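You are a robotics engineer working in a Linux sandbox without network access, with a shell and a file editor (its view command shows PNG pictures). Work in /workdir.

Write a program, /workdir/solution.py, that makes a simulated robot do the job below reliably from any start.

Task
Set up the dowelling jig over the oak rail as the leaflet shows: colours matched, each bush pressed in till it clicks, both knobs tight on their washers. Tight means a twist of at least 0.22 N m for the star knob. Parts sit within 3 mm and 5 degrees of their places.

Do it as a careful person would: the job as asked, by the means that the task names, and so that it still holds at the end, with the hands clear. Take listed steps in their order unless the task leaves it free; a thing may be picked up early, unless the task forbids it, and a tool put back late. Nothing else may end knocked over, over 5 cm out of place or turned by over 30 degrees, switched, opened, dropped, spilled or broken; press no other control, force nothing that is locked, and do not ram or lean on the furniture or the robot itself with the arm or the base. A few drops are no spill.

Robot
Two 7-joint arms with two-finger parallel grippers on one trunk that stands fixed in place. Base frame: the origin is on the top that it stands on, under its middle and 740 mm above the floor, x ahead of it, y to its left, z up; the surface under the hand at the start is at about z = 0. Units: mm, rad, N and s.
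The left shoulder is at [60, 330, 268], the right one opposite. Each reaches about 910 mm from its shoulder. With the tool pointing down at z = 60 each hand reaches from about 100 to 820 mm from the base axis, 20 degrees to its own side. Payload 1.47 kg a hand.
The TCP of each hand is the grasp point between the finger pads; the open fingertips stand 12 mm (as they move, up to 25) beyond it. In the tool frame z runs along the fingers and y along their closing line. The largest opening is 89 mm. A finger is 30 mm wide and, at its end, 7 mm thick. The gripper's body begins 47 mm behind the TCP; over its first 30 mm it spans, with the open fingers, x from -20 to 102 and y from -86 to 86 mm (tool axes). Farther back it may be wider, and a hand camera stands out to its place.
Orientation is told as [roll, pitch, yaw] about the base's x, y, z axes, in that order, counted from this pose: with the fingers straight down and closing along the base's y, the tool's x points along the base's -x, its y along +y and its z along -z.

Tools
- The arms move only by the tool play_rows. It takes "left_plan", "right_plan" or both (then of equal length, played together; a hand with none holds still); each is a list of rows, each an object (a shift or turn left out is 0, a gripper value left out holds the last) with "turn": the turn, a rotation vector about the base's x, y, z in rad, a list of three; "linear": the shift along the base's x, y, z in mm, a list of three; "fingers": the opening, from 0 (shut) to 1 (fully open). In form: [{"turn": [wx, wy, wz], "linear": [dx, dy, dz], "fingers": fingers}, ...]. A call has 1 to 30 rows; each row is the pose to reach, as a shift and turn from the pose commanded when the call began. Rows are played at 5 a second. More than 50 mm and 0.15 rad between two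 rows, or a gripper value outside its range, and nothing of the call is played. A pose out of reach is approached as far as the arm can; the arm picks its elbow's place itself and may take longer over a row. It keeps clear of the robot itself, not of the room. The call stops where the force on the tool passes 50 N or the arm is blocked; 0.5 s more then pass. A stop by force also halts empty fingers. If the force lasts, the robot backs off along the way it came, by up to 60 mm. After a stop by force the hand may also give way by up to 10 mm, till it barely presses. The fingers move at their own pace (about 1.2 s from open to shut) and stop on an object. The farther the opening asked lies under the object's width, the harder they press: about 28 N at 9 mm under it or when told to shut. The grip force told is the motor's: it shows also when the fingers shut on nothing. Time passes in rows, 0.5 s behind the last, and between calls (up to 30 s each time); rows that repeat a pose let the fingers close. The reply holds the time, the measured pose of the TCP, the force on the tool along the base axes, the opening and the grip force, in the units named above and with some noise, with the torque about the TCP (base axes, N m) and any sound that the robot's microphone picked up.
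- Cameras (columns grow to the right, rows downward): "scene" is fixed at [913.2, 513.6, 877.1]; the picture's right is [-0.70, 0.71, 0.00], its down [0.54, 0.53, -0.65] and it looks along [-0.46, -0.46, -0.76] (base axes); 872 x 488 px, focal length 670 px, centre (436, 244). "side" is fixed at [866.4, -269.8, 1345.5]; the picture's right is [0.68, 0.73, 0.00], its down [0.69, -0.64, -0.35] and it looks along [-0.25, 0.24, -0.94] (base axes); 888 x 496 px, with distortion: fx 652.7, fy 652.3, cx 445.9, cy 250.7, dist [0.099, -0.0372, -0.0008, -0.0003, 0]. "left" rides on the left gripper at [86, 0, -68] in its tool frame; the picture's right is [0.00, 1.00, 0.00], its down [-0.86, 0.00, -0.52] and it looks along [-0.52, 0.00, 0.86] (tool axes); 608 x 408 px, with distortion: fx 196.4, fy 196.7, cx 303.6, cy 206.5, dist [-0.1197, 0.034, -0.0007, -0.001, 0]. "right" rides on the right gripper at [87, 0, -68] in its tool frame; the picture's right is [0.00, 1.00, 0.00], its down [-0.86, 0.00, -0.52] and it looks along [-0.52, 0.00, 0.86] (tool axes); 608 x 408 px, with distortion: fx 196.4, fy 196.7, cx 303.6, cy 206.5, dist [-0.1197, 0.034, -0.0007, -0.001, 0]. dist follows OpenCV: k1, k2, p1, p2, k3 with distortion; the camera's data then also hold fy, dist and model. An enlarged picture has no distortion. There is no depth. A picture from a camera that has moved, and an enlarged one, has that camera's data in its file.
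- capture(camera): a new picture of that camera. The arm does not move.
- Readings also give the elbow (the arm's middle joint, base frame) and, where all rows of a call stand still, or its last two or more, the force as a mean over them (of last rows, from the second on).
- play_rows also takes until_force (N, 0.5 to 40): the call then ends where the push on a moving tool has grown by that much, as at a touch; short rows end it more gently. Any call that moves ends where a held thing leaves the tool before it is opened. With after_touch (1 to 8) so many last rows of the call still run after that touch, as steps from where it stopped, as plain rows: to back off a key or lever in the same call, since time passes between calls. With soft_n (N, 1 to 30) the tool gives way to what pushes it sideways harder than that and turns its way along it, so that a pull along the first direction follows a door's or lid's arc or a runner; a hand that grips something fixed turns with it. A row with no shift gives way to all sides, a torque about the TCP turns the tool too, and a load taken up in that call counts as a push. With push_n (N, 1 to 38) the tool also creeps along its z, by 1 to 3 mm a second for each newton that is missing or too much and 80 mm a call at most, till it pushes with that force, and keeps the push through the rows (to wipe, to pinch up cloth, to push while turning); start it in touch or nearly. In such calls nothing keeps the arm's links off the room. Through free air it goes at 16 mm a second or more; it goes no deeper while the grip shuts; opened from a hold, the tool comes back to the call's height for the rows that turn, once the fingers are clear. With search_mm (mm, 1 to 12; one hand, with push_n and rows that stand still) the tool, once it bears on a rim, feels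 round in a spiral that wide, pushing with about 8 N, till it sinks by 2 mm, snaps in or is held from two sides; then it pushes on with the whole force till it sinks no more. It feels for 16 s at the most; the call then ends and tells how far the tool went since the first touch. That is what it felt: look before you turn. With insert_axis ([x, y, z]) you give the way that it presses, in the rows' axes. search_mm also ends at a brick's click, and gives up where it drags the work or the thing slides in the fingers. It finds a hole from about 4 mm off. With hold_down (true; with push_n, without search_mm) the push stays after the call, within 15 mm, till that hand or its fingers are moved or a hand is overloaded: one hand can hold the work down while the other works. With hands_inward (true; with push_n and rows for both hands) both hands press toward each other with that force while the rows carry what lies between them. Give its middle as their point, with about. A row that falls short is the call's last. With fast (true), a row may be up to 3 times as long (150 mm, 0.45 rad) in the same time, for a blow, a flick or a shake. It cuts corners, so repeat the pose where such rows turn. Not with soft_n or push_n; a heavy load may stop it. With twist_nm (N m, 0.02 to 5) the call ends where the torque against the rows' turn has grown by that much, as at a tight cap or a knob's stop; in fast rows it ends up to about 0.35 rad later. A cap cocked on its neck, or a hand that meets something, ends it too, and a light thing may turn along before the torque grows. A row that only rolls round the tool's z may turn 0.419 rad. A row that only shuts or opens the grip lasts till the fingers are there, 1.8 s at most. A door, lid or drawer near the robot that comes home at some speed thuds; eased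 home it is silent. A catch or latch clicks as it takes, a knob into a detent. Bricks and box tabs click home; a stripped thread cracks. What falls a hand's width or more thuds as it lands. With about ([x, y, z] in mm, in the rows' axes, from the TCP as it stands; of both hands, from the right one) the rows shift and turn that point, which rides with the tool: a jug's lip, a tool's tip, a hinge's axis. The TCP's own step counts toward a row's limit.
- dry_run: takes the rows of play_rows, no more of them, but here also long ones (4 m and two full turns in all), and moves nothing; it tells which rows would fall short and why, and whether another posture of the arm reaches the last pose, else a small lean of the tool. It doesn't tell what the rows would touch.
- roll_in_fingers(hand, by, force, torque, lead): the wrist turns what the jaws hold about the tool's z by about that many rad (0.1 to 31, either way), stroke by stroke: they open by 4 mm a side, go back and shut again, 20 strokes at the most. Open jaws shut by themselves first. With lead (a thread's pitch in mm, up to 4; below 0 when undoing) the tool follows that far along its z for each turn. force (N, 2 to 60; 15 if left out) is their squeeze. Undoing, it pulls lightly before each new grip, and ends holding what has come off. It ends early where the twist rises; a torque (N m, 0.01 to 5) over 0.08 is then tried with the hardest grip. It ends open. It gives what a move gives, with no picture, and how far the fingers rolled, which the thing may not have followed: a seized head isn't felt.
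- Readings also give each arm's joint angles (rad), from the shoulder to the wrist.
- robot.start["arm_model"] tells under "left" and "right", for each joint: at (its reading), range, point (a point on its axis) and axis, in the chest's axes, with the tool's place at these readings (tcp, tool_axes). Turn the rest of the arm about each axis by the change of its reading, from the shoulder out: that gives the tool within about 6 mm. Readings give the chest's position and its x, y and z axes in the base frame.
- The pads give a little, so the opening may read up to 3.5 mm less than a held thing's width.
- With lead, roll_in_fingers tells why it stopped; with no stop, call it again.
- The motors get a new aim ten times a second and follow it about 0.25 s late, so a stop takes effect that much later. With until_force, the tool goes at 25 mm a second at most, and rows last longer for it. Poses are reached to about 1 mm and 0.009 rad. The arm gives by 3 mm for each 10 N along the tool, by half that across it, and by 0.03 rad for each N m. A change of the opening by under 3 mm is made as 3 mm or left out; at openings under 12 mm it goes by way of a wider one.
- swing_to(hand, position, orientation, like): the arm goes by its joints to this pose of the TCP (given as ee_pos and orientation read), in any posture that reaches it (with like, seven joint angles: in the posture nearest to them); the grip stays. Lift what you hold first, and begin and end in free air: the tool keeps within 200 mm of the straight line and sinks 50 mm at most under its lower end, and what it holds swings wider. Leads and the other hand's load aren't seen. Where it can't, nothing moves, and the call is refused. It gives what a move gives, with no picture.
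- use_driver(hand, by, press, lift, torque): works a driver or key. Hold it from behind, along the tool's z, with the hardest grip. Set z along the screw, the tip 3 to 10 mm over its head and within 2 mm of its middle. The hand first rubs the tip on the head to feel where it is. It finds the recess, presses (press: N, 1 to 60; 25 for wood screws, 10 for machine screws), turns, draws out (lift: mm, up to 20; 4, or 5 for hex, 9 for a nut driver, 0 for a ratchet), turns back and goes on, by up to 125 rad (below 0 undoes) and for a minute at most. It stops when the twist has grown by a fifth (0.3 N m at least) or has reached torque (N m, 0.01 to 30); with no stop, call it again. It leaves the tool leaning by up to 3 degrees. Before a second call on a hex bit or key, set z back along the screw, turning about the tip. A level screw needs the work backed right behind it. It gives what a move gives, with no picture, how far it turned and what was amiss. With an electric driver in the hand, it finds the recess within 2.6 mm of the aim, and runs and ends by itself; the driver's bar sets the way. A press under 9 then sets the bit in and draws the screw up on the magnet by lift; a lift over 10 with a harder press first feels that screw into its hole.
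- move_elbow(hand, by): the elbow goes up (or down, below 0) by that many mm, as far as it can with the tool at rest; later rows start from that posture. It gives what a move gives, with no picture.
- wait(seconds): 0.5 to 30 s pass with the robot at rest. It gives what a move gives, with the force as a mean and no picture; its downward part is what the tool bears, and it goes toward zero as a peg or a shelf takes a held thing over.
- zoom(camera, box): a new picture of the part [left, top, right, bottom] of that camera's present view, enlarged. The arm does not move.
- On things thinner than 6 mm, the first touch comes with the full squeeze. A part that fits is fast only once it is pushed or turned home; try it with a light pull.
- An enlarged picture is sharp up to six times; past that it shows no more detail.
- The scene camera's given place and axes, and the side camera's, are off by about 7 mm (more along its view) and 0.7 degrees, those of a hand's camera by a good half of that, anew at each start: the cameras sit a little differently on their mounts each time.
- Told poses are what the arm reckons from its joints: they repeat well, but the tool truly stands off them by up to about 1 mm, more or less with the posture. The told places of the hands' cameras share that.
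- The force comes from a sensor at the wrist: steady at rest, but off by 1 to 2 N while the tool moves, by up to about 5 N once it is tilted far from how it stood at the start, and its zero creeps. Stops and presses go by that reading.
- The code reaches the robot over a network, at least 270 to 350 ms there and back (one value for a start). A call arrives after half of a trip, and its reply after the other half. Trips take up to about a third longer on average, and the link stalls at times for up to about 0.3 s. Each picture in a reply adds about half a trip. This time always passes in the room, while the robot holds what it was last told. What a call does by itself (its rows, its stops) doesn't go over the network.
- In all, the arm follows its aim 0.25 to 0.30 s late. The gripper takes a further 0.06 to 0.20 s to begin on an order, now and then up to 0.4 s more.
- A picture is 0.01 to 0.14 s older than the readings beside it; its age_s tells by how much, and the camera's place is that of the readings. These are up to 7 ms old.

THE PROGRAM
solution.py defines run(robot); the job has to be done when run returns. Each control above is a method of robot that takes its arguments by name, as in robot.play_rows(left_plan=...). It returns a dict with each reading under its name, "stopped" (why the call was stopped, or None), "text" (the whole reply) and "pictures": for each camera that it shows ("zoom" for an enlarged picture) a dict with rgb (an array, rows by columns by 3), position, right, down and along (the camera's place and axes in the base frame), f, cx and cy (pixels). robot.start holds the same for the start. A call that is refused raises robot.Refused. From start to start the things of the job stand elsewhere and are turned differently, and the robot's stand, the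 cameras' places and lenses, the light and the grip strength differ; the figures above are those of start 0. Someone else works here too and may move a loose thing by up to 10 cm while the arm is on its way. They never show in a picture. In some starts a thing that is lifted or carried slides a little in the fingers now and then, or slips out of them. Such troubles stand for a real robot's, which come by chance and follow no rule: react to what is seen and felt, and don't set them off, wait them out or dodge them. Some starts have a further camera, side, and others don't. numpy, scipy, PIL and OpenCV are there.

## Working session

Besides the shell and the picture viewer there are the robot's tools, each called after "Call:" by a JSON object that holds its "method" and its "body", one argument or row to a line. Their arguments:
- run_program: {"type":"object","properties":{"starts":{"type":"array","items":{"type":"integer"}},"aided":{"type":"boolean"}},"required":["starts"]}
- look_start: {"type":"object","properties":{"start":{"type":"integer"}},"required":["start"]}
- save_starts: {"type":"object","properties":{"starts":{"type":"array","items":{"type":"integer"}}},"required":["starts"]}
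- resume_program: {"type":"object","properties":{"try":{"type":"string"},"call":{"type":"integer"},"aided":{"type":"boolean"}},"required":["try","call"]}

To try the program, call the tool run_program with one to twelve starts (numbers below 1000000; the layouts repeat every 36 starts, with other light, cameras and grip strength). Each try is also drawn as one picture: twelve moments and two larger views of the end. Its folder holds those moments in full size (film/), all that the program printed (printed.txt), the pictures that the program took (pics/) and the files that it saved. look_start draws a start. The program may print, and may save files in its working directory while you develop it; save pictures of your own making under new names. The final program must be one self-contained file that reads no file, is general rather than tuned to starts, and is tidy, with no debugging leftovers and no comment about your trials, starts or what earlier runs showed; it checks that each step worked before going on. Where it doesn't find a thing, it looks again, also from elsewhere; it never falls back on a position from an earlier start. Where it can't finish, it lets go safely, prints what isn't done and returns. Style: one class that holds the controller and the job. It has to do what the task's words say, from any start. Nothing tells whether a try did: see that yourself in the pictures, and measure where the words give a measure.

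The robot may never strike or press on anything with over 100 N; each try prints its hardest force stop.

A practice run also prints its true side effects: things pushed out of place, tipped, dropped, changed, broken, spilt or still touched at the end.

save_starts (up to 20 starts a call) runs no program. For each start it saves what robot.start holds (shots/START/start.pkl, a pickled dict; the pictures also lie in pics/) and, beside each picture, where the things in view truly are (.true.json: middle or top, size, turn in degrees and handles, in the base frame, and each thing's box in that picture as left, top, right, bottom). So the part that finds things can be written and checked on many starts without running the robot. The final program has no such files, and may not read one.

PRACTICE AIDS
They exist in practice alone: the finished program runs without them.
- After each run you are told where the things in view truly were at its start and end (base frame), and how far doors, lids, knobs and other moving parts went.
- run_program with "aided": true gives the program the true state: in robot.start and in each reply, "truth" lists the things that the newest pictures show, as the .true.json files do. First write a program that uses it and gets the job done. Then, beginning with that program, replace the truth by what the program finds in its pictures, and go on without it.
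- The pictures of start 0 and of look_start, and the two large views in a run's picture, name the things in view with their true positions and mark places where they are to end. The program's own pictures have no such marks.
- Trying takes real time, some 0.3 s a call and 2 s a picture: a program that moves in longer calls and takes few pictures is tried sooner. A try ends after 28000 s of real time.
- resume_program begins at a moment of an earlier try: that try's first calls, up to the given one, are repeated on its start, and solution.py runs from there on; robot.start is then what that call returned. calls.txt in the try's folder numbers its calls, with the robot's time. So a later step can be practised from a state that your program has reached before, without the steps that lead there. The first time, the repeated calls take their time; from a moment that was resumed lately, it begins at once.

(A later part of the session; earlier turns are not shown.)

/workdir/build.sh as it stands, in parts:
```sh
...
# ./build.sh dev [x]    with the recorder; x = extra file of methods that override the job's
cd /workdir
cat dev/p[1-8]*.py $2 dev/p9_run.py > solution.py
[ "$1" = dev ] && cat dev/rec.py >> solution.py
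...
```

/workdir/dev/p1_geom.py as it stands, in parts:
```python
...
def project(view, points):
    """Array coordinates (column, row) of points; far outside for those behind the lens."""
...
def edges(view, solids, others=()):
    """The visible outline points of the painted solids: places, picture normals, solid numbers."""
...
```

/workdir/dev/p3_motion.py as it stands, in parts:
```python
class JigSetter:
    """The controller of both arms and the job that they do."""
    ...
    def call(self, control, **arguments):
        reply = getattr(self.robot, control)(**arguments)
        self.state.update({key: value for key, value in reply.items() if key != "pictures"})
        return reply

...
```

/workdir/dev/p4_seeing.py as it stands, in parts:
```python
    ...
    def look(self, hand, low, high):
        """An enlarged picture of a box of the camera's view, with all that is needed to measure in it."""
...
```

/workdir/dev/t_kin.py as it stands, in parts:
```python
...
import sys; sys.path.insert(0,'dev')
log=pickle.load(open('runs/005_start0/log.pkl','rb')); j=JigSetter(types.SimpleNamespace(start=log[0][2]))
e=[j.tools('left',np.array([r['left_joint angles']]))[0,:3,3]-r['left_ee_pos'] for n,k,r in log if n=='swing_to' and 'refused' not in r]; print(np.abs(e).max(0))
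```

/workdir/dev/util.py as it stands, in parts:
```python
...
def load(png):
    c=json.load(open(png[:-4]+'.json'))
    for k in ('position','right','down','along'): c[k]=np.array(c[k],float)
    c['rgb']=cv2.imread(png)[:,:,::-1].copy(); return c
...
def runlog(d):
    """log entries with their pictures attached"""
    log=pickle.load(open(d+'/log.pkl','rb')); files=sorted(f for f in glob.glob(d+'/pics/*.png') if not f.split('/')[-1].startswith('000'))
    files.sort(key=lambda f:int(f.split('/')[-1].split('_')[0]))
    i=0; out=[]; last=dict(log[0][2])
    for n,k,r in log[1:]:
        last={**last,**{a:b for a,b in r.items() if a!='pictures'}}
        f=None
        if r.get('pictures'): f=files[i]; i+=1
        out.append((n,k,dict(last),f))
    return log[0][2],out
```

Call:
{"method": "run_program", "body": {
  "starts": [0,1,2,4,6,7,8,14,17,18,19,23],
  "aided": true
}}

```text
start 0: the program ran to its end; ended at 30 s after 25 calls; force stops 0; side effects: none; picture: runs/007_start0/film.png
truly, at the start (base frame, mm): grey jig bed middle [464.0, 61.0, 33.0], turned -56.0 degrees; oak rail middle [770.0, 45.0, 21.0], turned -166.0 degrees; guide bar middle [764.0, -73.0, 20.0], turned -3.0 degrees; thick washer middle [275.0, 3.0, 20.0], turned -180.0 degrees; thick washer middle [185.0, 3.0, 20.0], turned -180.0 degrees; red drill bush middle [230.0, 60.0, 23.0], turned -180.0 degrees; yellow drill bush middle [158.0, 97.0, 12.0], turned 77.0 degrees; blue drill bush middle [290.0, 60.0, 23.0], turned -180.0 degrees; star knob middle [267.0, -47.0, 24.0], turned -3.0 degrees; star knob middle [185.0, -58.0, 24.0], turned -180.0 degrees; dowelling jig leaflet middle [573.0, -273.0, 133.0], turned -178.0 degrees; bush board middle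 [230.0, 0.0, 11.0], turned -180.0 degrees
truly, at the end (base frame, mm): grey jig bed middle [464.0, 61.0, 33.0], turned -56.0 degrees; oak rail middle [770.0, 45.0, 21.0], turned -166.0 degrees; guide bar middle [764.0, -73.0, 20.0], turned -3.0 degrees; thick washer middle [275.0, 3.0, 20.0], turned -180.0 degrees; thick washer middle [185.0, 3.0, 20.0], turned -180.0 degrees; red drill bush middle [230.0, 60.0, 23.0], turned -180.0 degrees; yellow drill bush middle [158.0, 97.0, 12.0], turned 77.0 degrees; blue drill bush middle [290.0, 60.0, 23.0], turned -180.0 degrees; star knob middle [267.0, -47.0, 24.0], turned -3.0 degrees; star knob middle [185.0, -58.0, 24.0], turned -180.0 degrees; dowelling jig leaflet middle [573.0, -273.0, 133.0], turned -178.0 degrees

start 1: the program ran to its end; ended at 31 s after 25 calls; force stops 0; side effects: none; picture: runs/007_start1/film.png
truly, at the start (base frame, mm): grey jig bed middle [424.0, -274.0, 33.0], turned 36.0 degrees; oak rail middle [201.0, -31.0, 21.0], turned -49.0 degrees; guide bar middle [344.0, -8.0, 12.0], turned -52.0 degrees; thick washer middle [581.0, -373.0, 20.0], turned -45.0 degrees; thick washer middle [645.0, -437.0, 20.0], turned -45.0 degrees; red drill bush middle [538.0, -478.0, 12.0], turned 137.0 degrees; yellow drill bush middle [615.0, -488.0, 23.0], turned -45.0 degrees; blue drill bush middle [723.0, -455.0, 12.0], turned 49.0 degrees; star knob middle [624.0, -330.0, 24.0], turned -45.0 degrees; star knob middle [688.0, -394.0, 24.0], turned -45.0 degrees; dowelling jig leaflet middle [668.0, -82.0, 133.0], turned -44.0 degrees; guide bar board middle [210.0, 17.0, 9.0], turned -50.0 degrees; bush board middle [615.0, -403.0, 11.0], turned -45.0 degrees
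truly, at the end (base frame, mm): grey jig bed middle [424.0, -274.0, 33.0], turned 36.0 degrees; oak rail middle [201.0, -31.0, 21.0], turned -49.0 degrees; guide bar middle [344.0, -8.0, 12.0], turned -52.0 degrees; thick washer middle [581.0, -373.0, 20.0], turned -45.0 degrees; thick washer middle [645.0, -437.0, 20.0], turned -45.0 degrees; red drill bush middle [538.0, -478.0, 12.0], turned 137.0 degrees; yellow drill bush middle [615.0, -488.0, 23.0], turned -45.0 degrees; blue drill bush middle [723.0, -455.0, 12.0], turned 49.0 degrees; star knob middle [624.0, -330.0, 24.0], turned -45.0 degrees; star knob middle [688.0, -394.0, 24.0], turned -45.0 degrees; dowelling jig leaflet middle [668.0, -82.0, 133.0], turned -44.0 degrees; bush board middle [615.0, -403.0, 11.0], turned -45.0 degrees

start 2: the program ran to its end; ended at 30 s after 25 calls; force stops 0; side effects: none; picture: runs/007_start2/film.png
truly, at the start (base frame, mm): grey jig bed middle [477.0, 50.0, 33.0], turned -123.0 degrees; oak rail middle [825.0, 55.0, 21.0], turned 160.0 degrees; guide bar middle [827.0, -25.0, 23.0], turned 160.0 degrees; thick washer middle [275.0, 3.0, 20.0], turned -180.0 degrees; thick washer middle [185.0, 3.0, 20.0], turned -180.0 degrees; red drill bush middle [145.0, 100.0, 12.0], turned 6.0 degrees; yellow drill bush middle [219.0, 108.0, 12.0], turned 17.0 degrees; blue drill bush middle [290.0, 60.0, 23.0], turned -180.0 degrees; star knob middle [275.0, -58.0, 24.0], turned -180.0 degrees; star knob middle [149.0, -69.0, 24.0], turned 72.0 degrees; dowelling jig leaflet middle [598.0, -234.0, 133.0], turned 179.0 degrees; bush board middle [230.0, 0.0, 11.0], turned -180.0 degrees
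truly, at the end (base frame, mm): grey jig bed middle [477.0, 50.0, 33.0], turned -123.0 degrees; oak rail middle [825.0, 55.0, 21.0], turned 160.0 degrees; guide bar middle [827.0, -25.0, 23.0], turned 160.0 degrees; thick washer middle [275.0, 3.0, 20.0], turned -180.0 degrees; thick washer middle [185.0, 3.0, 20.0], turned -180.0 degrees; red drill bush middle [145.0, 100.0, 12.0], turned 6.0 degrees; yellow drill bush middle [219.0, 108.0, 12.0], turned 17.0 degrees; blue drill bush middle [290.0, 60.0, 23.0], turned -180.0 degrees; star knob middle [275.0, -58.0, 24.0], turned -180.0 degrees; star knob middle [149.0, -69.0, 24.0], turned 72.0 degrees; dowelling jig leaflet middle [598.0, -234.0, 133.0], turned 179.0 degrees

start 4: the program ran to its end; ended at 30 s after 25 calls; force stops 0; side effects: none; picture: runs/007_start4/film.png
truly, at the start (base frame, mm): grey jig bed middle [261.0, -99.0, 33.0], turned -179.0 degrees; oak rail middle [247.0, 316.0, 21.0], turned -98.0 degrees; guide bar middle [369.0, 299.0, 12.0], turned -98.0 degrees; thick washer middle [297.0, -225.0, 20.0], turned -90.0 degrees; thick washer middle [297.0, -315.0, 20.0], turned -90.0 degrees; red drill bush middle [297.0, -363.0, 21.0], turned -14.0 degrees; yellow drill bush middle [195.0, -326.0, 12.0], turned -169.0 degrees; blue drill bush middle [283.0, -274.0, 21.0], turned 73.0 degrees; star knob middle [358.0, -391.0, 18.0], turned -46.0 degrees; star knob middle [379.0, -293.0, 24.0], turned -155.0 degrees; dowelling jig leaflet middle [556.0, -66.0, 133.0], turned -82.0 degrees; bush board middle [300.0, -270.0, 11.0], turned -90.0 degrees
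truly, at the end (base frame, mm): grey jig bed middle [261.0, -99.0, 33.0], turned -179.0 degrees; oak rail middle [247.0, 316.0, 21.0], turned -98.0 degrees; guide bar middle [369.0, 299.0, 12.0], turned -98.0 degrees; thick washer middle [297.0, -225.0, 20.0], turned -90.0 degrees; thick washer middle [297.0, -315.0, 20.0], turned -90.0 degrees; red drill bush middle [297.0, -363.0, 21.0], turned -14.0 degrees; yellow drill bush middle [195.0, -326.0, 12.0], turned -169.0 degrees; blue drill bush middle [283.0, -274.0, 21.0], turned 73.0 degrees; star knob middle [358.0, -391.0, 18.0], turned -46.0 degrees; star knob middle [379.0, -293.0, 24.0], turned -155.0 degrees; dowelling jig leaflet middle [556.0, -66.0, 133.0], turned -82.0 degrees; orange work shirt middle [73.0, 680.0, 11.0], its own corners (two of the hem, then the upper outer ends) [[231.0, 725.0, 9.0], [231.0, 633.0, 10.0], [128.0, 580.0, 10.0], [128.0, 781.0, 10.0]], the middle of its top edge [256.0, 680.0, 2.0], 29% lying open; guide bar board middle [290.0, 341.0, 9.0], turned -98.0 degrees

start 6: the program ran to its end; ended at 30 s after 25 calls; force stops 0; side effects: none; picture: runs/007_start6/film.png
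truly, at the start (base frame, mm): grey jig bed middle [402.0, -296.0, 33.0], turned 32.0 degrees; oak rail middle [191.0, -134.0, 19.0], turned -130.0 degrees; guide bar middle [212.0, 90.0, 19.0], turned -36.0 degrees; thick washer middle [576.0, -377.0, 20.0], turned -43.0 degrees; thick washer middle [642.0, -438.0, 20.0], turned -43.0 degrees; red drill bush middle [609.0, -552.0, 12.0], turned 114.0 degrees; yellow drill bush middle [654.0, -512.0, 12.0], turned 158.0 degrees; blue drill bush middle [505.0, -455.0, 11.0], turned -53.0 degrees; star knob middle [641.0, -341.0, 24.0], turned -159.0 degrees; star knob middle [684.0, -393.0, 24.0], turned -43.0 degrees; dowelling jig leaflet middle [634.0, -97.0, 133.0], turned -40.0 degrees; guide bar board middle [190.0, 8.0, 9.0], turned -45.0 degrees; bush board middle [611.0, -405.0, 11.0], turned -43.0 degrees
truly, at the end (base frame, mm): grey jig bed middle [402.0, -296.0, 33.0], turned 32.0 degrees; oak rail middle [191.0, -134.0, 19.0], turned -130.0 degrees; guide bar middle [212.0, 90.0, 19.0], turned -36.0 degrees; thick washer middle [576.0, -377.0, 20.0], turned -43.0 degrees; thick washer middle [642.0, -438.0, 20.0], turned -43.0 degrees; red drill bush middle [609.0, -552.0, 12.0], turned 114.0 degrees; yellow drill bush middle [654.0, -512.0, 12.0], turned 158.0 degrees; blue drill bush middle [505.0, -455.0, 11.0], turned -53.0 degrees; star knob middle [641.0, -341.0, 24.0], turned -159.0 degrees; star knob middle [684.0, -393.0, 24.0], turned -43.0 degrees; dowelling jig leaflet middle [634.0, -97.0, 133.0], turned -40.0 degrees; bush board middle [611.0, -405.0, 11.0], turned -43.0 degrees

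start 7: the program ran to its end; ended at 31 s after 25 calls; force stops 0; side effects: none; picture: runs/007_start7/film.png
truly, at the start (base frame, mm): grey jig bed middle [559.0, 31.0, 33.0], turned 95.0 degrees; oak rail middle [850.0, -90.0, 17.0], turned -168.0 degrees; guide bar middle [810.0, -32.0, 23.0], turned -171.0 degrees; thick washer middle [272.0, 1.0, 20.0], turned 174.0 degrees; thick washer middle [182.0, 10.0, 20.0], turned 174.0 degrees; red drill bush middle [235.0, 102.0, 14.0], turned 158.0 degrees; yellow drill bush middle [140.0, 5.0, 21.0], turned 6.0 degrees; blue drill bush middle [292.0, 56.0, 23.0], turned 174.0 degrees; star knob middle [225.0, -3.0, 24.0], turned -96.0 degrees; star knob middle [178.0, -79.0, 24.0], turned -52.0 degrees; dowelling jig leaflet middle [559.0, -272.0, 133.0], turned -176.0 degrees; bush board middle [227.0, 2.0, 11.0], turned 174.0 degrees
truly, at the end (base frame, mm): grey jig bed middle [559.0, 31.0, 33.0], turned 95.0 degrees; oak rail middle [850.0, -90.0, 17.0], turned -168.0 degrees; guide bar middle [810.0, -32.0, 23.0], turned -171.0 degrees; thick washer middle [272.0, 1.0, 20.0], turned 174.0 degrees; thick washer middle [182.0, 10.0, 20.0], turned 174.0 degrees; red drill bush middle [235.0, 102.0, 14.0], turned 158.0 degrees; yellow drill bush middle [140.0, 5.0, 21.0], turned 6.0 degrees; blue drill bush middle [292.0, 56.0, 23.0], turned 174.0 degrees; star knob middle [225.0, -3.0, 24.0], turned -96.0 degrees; star knob middle [178.0, -79.0, 24.0], turned -52.0 degrees; dowelling jig leaflet middle [559.0, -272.0, 133.0], turned -176.0 degrees

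start 8: the program ran to its end; ended at 30 s after 24 calls; force stops 0; side effects: none; picture: runs/007_start8/film.png
truly, at the start (base frame, mm): grey jig bed middle [402.0, -241.0, 33.0], turned 51.0 degrees; oak rail middle [181.0, -11.0, 21.0], turned -52.0 degrees; guide bar middle [221.0, 60.0, 23.0], turned -52.0 degrees; thick washer middle [581.0, -373.0, 20.0], turned -45.0 degrees; thick washer middle [645.0, -437.0, 20.0], turned -45.0 degrees; red drill bush middle [537.0, -474.0, 12.0], turned 175.0 degrees; yellow drill bush middle [588.0, -530.0, 12.0], turned 140.0 degrees; blue drill bush middle [687.0, -485.0, 11.0], turned -24.0 degrees; star knob middle [559.0, -332.0, 24.0], turned -134.0 degrees; star knob middle [777.0, -441.0, 15.0], turned 44.0 degrees; dowelling jig leaflet middle [666.0, -95.0, 133.0], turned -50.0 degrees; guide bar board middle [194.0, 38.0, 9.0], turned -52.0 degrees; bush board middle [615.0, -403.0, 11.0], turned -45.0 degrees
truly, at the end (base frame, mm): grey jig bed middle [402.0, -241.0, 33.0], turned 51.0 degrees; oak rail middle [181.0, -11.0, 21.0], turned -52.0 degrees; guide bar middle [221.0, 60.0, 23.0], turned -52.0 degrees; thick washer middle [581.0, -373.0, 20.0], turned -45.0 degrees; thick washer middle [645.0, -437.0, 20.0], turned -45.0 degrees; red drill bush middle [537.0, -474.0, 12.0], turned 175.0 degrees; yellow drill bush middle [588.0, -530.0, 12.0], turned 140.0 degrees; blue drill bush middle [687.0, -485.0, 11.0], turned -24.0 degrees; star knob middle [559.0, -332.0, 24.0], turned -134.0 degrees; star knob middle [777.0, -441.0, 15.0], turned 44.0 degrees; dowelling jig leaflet middle [666.0, -95.0, 133.0], turned -50.0 degrees; bush board middle [615.0, -403.0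, 11.0], turned -45.0 degrees

start 14: the program ran to its end; ended at 31 s after 25 calls; force stops 0; side effects: none; picture: runs/007_start14/film.png
truly, at the start (base frame, mm): grey jig bed middle [221.0, -11.0, 33.0], turned -61.0 degrees; oak rail middle [263.0, 281.0, 21.0], turned -93.0 degrees; guide bar middle [362.0, 357.0, 23.0], turned 91.0 degrees; thick washer middle [297.0, -225.0, 20.0], turned -90.0 degrees; thick washer middle [297.0, -315.0, 20.0], turned -90.0 degrees; red drill bush middle [167.0, -201.0, 12.0], turned 64.0 degrees; yellow drill bush middle [217.0, -377.0, 11.0], turned 136.0 degrees; blue drill bush middle [346.0, -381.0, 11.0], turned 1.0 degrees; star knob middle [389.0, -194.0, 24.0], turned 82.0 degrees; star knob middle [358.0, -315.0, 24.0], turned -90.0 degrees; dowelling jig leaflet middle [548.0, 132.0, 133.0], turned -99.0 degrees; bush board middle [300.0, -270.0, 11.0], turned -90.0 degrees; guide bar board middle [304.0, 309.0, 9.0], turned -93.0 degrees
truly, at the end (base frame, mm): grey jig bed middle [221.0, -11.0, 33.0], turned -61.0 degrees; oak rail middle [263.0, 281.0, 21.0], turned -93.0 degrees; guide bar middle [362.0, 357.0, 23.0], turned 91.0 degrees; thick washer middle [297.0, -225.0, 20.0], turned -90.0 degrees; thick washer middle [297.0, -315.0, 20.0], turned -90.0 degrees; red drill bush middle [167.0, -201.0, 12.0], turned 64.0 degrees; yellow drill bush middle [217.0, -377.0, 11.0], turned 136.0 degrees; blue drill bush middle [346.0, -381.0, 11.0], turned 1.0 degrees; star knob middle [389.0, -194.0, 24.0], turned 82.0 degrees; star knob middle [358.0, -315.0, 24.0], turned -90.0 degrees; orange work shirt middle [73.0, 680.0, 11.0], its own corners (two of the hem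, then the upper outer ends) [[231.0, 725.0, 9.0], [231.0, 633.0, 10.0], [128.0, 580.0, 10.0], [128.0, 781.0, 10.0]], the middle of its top edge [256.0, 680.0, 2.0], 29% lying open

start 17: the program ran to its end; ended at 32 s after 25 calls; force stops 0; side effects: none; picture: runs/007_start17/film.png
truly, at the start (base frame, mm): grey jig bed middle [392.0, -277.0, 33.0], turned 45.0 degrees; oak rail middle [230.0, -96.0, 21.0], turned -13.0 degrees; guide bar middle [330.0, 9.0, 6.0], turned 131.0 degrees; thick washer middle [581.0, -373.0, 20.0], turned -45.0 degrees; thick washer middle [645.0, -437.0, 20.0], turned -45.0 degrees; red drill bush middle [540.0, -474.0, 12.0], turned 54.0 degrees; yellow drill bush middle [605.0, -408.0, 21.0], turned -54.0 degrees; blue drill bush middle [503.0, -439.0, 12.0], turned 127.0 degrees; star knob middle [624.0, -330.0, 24.0], turned -45.0 degrees; star knob middle [557.0, -565.0, 15.0], turned 99.0 degrees; dowelling jig leaflet middle [504.0, 43.0, 133.0], turned -45.0 degrees; bush board middle [615.0, -403.0, 11.0], turned -45.0 degrees; guide bar board middle [198.0, 0.0, 9.0], turned -45.0 degrees
truly, at the end (base frame, mm): grey jig bed middle [392.0, -277.0, 33.0], turned 45.0 degrees; oak rail middle [230.0, -96.0, 21.0], turned -13.0 degrees; guide bar middle [330.0, 9.0, 6.0], turned 131.0 degrees; thick washer middle [581.0, -373.0, 20.0], turned -45.0 degrees; thick washer middle [645.0, -437.0, 20.0], turned -45.0 degrees; red drill bush middle [540.0, -474.0, 12.0], turned 54.0 degrees; yellow drill bush middle [605.0, -408.0, 21.0], turned -54.0 degrees; blue drill bush middle [503.0, -439.0, 12.0], turned 127.0 degrees; star knob middle [624.0, -330.0, 24.0], turned -45.0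 degrees; star knob middle [557.0, -565.0, 15.0], turned 99.0 degrees; bush board middle [615.0, -403.0, 11.0], turned -45.0 degrees; dowelling jig leaflet middle [504.0, 43.0, 133.0], turned -45.0 degrees

start 18: the program ran to its end; ended at 30 s after 24 calls; force stops 0; side effects: none; picture: runs/007_start18/film.png
truly, at the start (base frame, mm): grey jig bed middle [231.0, 211.0, 33.0], turned -1.0 degrees; oak rail middle [204.0, 472.0, 21.0], turned -90.0 degrees; guide bar middle [279.0, 501.0, 23.0], turned -90.0 degrees; thick washer middle [247.0, -75.0, 20.0], turned -90.0 degrees; thick washer middle [247.0, -165.0, 20.0], turned -90.0 degrees; red drill bush middle [147.0, -62.0, 12.0], turned 73.0 degrees; yellow drill bush middle [141.0, -123.0, 12.0], turned 85.0 degrees; blue drill bush middle [259.0, -32.0, 21.0], turned -64.0 degrees; star knob middle [308.0, -107.0, 24.0], turned -13.0 degrees; star knob middle [332.0, -201.0, 24.0], turned -131.0 degrees; dowelling jig leaflet middle [512.0, 171.0, 133.0], turned -85.0 degrees; guide bar board middle [244.0, 501.0, 9.0], turned -90.0 degrees; bush board middle [250.0, -120.0, 11.0], turned -90.0 degrees
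truly, at the end (base frame, mm): grey jig bed middle [231.0, 211.0, 33.0], turned -1.0 degrees; oak rail middle [204.0, 472.0, 21.0], turned -90.0 degrees; guide bar middle [279.0, 501.0, 23.0], turned -90.0 degrees; thick washer middle [247.0, -75.0, 20.0], turned -90.0 degrees; thick washer middle [247.0, -165.0, 20.0], turned -90.0 degrees; red drill bush middle [147.0, -62.0, 12.0], turned 73.0 degrees; yellow drill bush middle [141.0, -123.0, 12.0], turned 85.0 degrees; blue drill bush middle [259.0, -32.0, 21.0], turned -64.0 degrees; star knob middle [308.0, -107.0, 24.0], turned -13.0 degrees; star knob middle [332.0, -201.0, 24.0], turned -131.0 degrees; guide bar board middle [244.0, 501.0, 9.0], turned -90.0 degrees

start 19: the program ran to its end; ended at 31 s after 25 calls; force stops 0; side effects: none; picture: runs/007_start19/film.png
truly, at the start (base frame, mm): grey jig bed middle [291.0, -193.0, 33.0], turned -71.0 degrees; oak rail middle [110.0, 65.0, 21.0], turned -45.0 degrees; guide bar middle [143.0, 139.0, 23.0], turned -45.0 degrees; thick washer middle [514.0, -301.0, 20.0], turned -45.0 degrees; thick washer middle [577.0, -365.0, 20.0], turned -45.0 degrees; red drill bush middle [518.0, -456.0, 12.0], turned 108.0 degrees; yellow drill bush middle [487.0, -264.0, 21.0], turned 23.0 degrees; blue drill bush middle [447.0, -380.0, 12.0], turned 146.0 degrees; star knob middle [549.0, -244.0, 24.0], turned -47.0 degrees; star knob middle [661.0, -432.0, 15.0], turned -13.0 degrees; bush board middle [548.0, -331.0, 11.0], turned -45.0 degrees; dowelling jig leaflet middle [481.0, 78.0, 133.0], turned -47.0 degrees
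truly, at the end (base frame, mm): grey jig bed middle [291.0, -193.0, 33.0], turned -71.0 degrees; oak rail middle [110.0, 65.0, 21.0], turned -45.0 degrees; guide bar middle [143.0, 139.0, 23.0], turned -45.0 degrees; thick washer middle [514.0, -301.0, 20.0], turned -45.0 degrees; thick washer middle [577.0, -365.0, 20.0], turned -45.0 degrees; red drill bush middle [518.0, -456.0, 12.0], turned 108.0 degrees; yellow drill bush middle [487.0, -264.0, 21.0], turned 23.0 degrees; blue drill bush middle [447.0, -380.0, 12.0], turned 146.0 degrees; star knob middle [549.0, -244.0, 24.0], turned -47.0 degrees; star knob middle [661.0, -432.0, 15.0], turned -13.0 degrees; bush board middle [548.0, -331.0, 11.0], turned -45.0 degrees

start 23: the program ran to its end; ended at 31 s after 25 calls; force stops 0; side effects: none; picture: runs/007_start23/film.png
truly, at the start (base frame, mm): grey jig bed middle [355.0, -245.0, 33.0], turned -127.0 degrees; oak rail middle [146.0, 37.0, 21.0], turned -46.0 degrees; guide bar middle [199.0, 74.0, 23.0], turned -41.0 degrees; thick washer middle [511.0, -303.0, 20.0], turned -45.0 degrees; thick washer middle [574.0, -366.0, 20.0], turned -45.0 degrees; red drill bush middle [570.0, -452.0, 12.0], turned -46.0 degrees; yellow drill bush middle [494.0, -425.0, 12.0], turned -7.0 degrees; blue drill bush middle [420.0, -354.0, 11.0], turned 23.0 degrees; star knob middle [554.0, -259.0, 24.0], turned -45.0 degrees; star knob middle [641.0, -341.0, 24.0], turned -54.0 degrees; dowelling jig leaflet middle [500.0, 59.0, 133.0], turned -45.0 degrees; bush board middle [545.0, -332.0, 11.0], turned -45.0 degrees; guide bar board middle [176.0, 48.0, 9.0], turned -41.0 degrees
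truly, at the end (base frame, mm): grey jig bed middle [355.0, -245.0, 33.0], turned -127.0 degrees; oak rail middle [146.0, 37.0, 21.0], turned -46.0 degrees; guide bar middle [199.0, 74.0, 23.0], turned -41.0 degrees; thick washer middle [511.0, -303.0, 20.0], turned -45.0 degrees; thick washer middle [574.0, -366.0, 20.0], turned -45.0 degrees; red drill bush middle [570.0, -452.0, 12.0], turned -46.0 degrees; yellow drill bush middle [494.0, -425.0, 12.0], turned -7.0 degrees; blue drill bush middle [420.0, -354.0, 11.0], turned 23.0 degrees; star knob middle [554.0, -259.0, 24.0], turned -45.0 degrees; star knob middle [641.0, -341.0, 24.0], turned -54.0 degrees; bush board middle [545.0, -332.0, 11.0], turned -45.0 degrees; dowelling jig leaflet middle [500.0, 59.0, 133.0], turned -45.0 degrees
```

```bash
cd /workdir; cat > dev/off.py <<'E'
"""offline helpers: load the program's code and a run's pictures"""
import pickle,time,types,sys,glob,json,os
os.chdir('/workdir')
exec(compile(''.join(open(f).read() for f in sorted(glob.glob('dev/p[1-8]*.py'))),'all','exec'))
np.set_printoptions(precision=2,suppress=True,linewidth=170)
def loadrun(d):
    log=pickle.load(open(d+'/log.pkl','rb'))
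    files=sorted((f for f in glob.glob(d+'/pics/*.png') if not os.path.basename(f).startswith('000')),key=lambda f:int(os.path.basename(f).split('_')[0]))
    it=iter(files)
    for c,p in log[0][2]['pictures'].items(): p['file']=f'{d}/pics/000_{c}.png'
    for n,k,r in log[1:]:
        for c,p in r.get('pictures',{}).items(): p['file']=next(it,None)
    return log
def withrgb(r):
    r=dict(r); r['pictures']={c:dict(p,rgb=cv2.imread(p['file'])[:,:,::-1].copy()) for c,p in r.get('pictures',{}).items()}
    return r
class Replay:
    class Refused(Exception): pass
    def __init__(s,d): s.log=loadrun(d); s.start=withrgb(s.log[0][2]); s.i=0
    def __getattr__(s,name):
        def call(**k):
            s.i+=1; n,kk,r=s.log[s.i]
            assert n==name,(s.i,n,name)
            if 'refused' in r: raise s.Refused(r['refused'])
            return withrgb(r)
        return call
def viewat(j,i):
    """the view of logged call i"""
    rb=j.robot
    for n,k,r in rb.log[:i]: j.state.update({a:b for a,b in r.items() if a!='pictures'})
    rb.i=i-1; k=rb.log[i][1]; return j.look(k['camera'],np.array(k['box'][:2]),np.array(k['box'][2:]))
def zooms(j): return [i for i,(n,k,r) in enumerate(j.robot.log) if n=='zoom']
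NAMES={'grey jig bed':'bed','oak rail':'rail','guide bar':'bar','thick washer':'washer','red drill bush':'red','yellow drill bush':'yellow','blue drill bush':'blue','star knob':'knob','dowelling jig leaflet':'leaflet','bush board':'board','guide bar board':'tray'}
def truths(log,upto=None):
    out=[]
    for n,k,r in log[:upto]:
        for t in r.get('truth') or []:
            if t['name'] in NAMES and not any(a==NAMES[t['name']] and np.linalg.norm(np.array(t['centre'])-b['centre'])<8 for a,b in out): out.append((NAMES[t['name']],t))
    return out
def overlay(view,solids,others=(),scale=1):
    im=np.clip(view['rgb'][:,:,::-1]*125,0,255).astype(np.uint8); im=cv2.resize(im,None,fx=scale,fy=scale)
    if solids:
        P,n,o=edges(view,solids,others)
        for u in project(view,P): cv2.circle(im,(int((u[0]+.5)*scale*16-8),int((u[1]+.5)*scale*16-8)),14,(255,0,255),-1,cv2.LINE_AA,4)
    return im
def tile(ims,cols,out='m.png',w=None):
    if w: ims=[cv2.resize(i,(w,int(i.shape[0]*w/i.shape[1])),interpolation=cv2.INTER_AREA) for i in ims]
    ims=list(ims)+[np.zeros_like(ims[0])]*(-len(ims)%cols)
    cv2.imwrite(out,np.vstack([np.hstack(ims[i:i+cols]) for i in range(0,len(ims),cols)]))
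E
cat > /tmp/a.py <<'E'
exec(open('/workdir/dev/off.py').read())
j=JigSetter(Replay('runs/007_start6')); V=[viewat(j,i) for i in zooms(j)]
tile([overlay(v,[]) for v in V],4,w=400)
E
python3 /tmp/a.py; grep -c . runs/007_start6/calls.txt; sed -n 1,12p runs/007_start6/calls.txt | cut -c1-200
```

```text
25
1 1.6 s play_rows
2 2.7 s play_rows
3 6.5 s swing_to
4 8.9 s swing_to
5 9.2 s zoom
6 9.7 s zoom
7 10.1 s zoom
8 10.7 s zoom
9 13.1 s swing_to
10 13.4 s zoom
11 13.9 s zoom
12 14.3 s zoom
```

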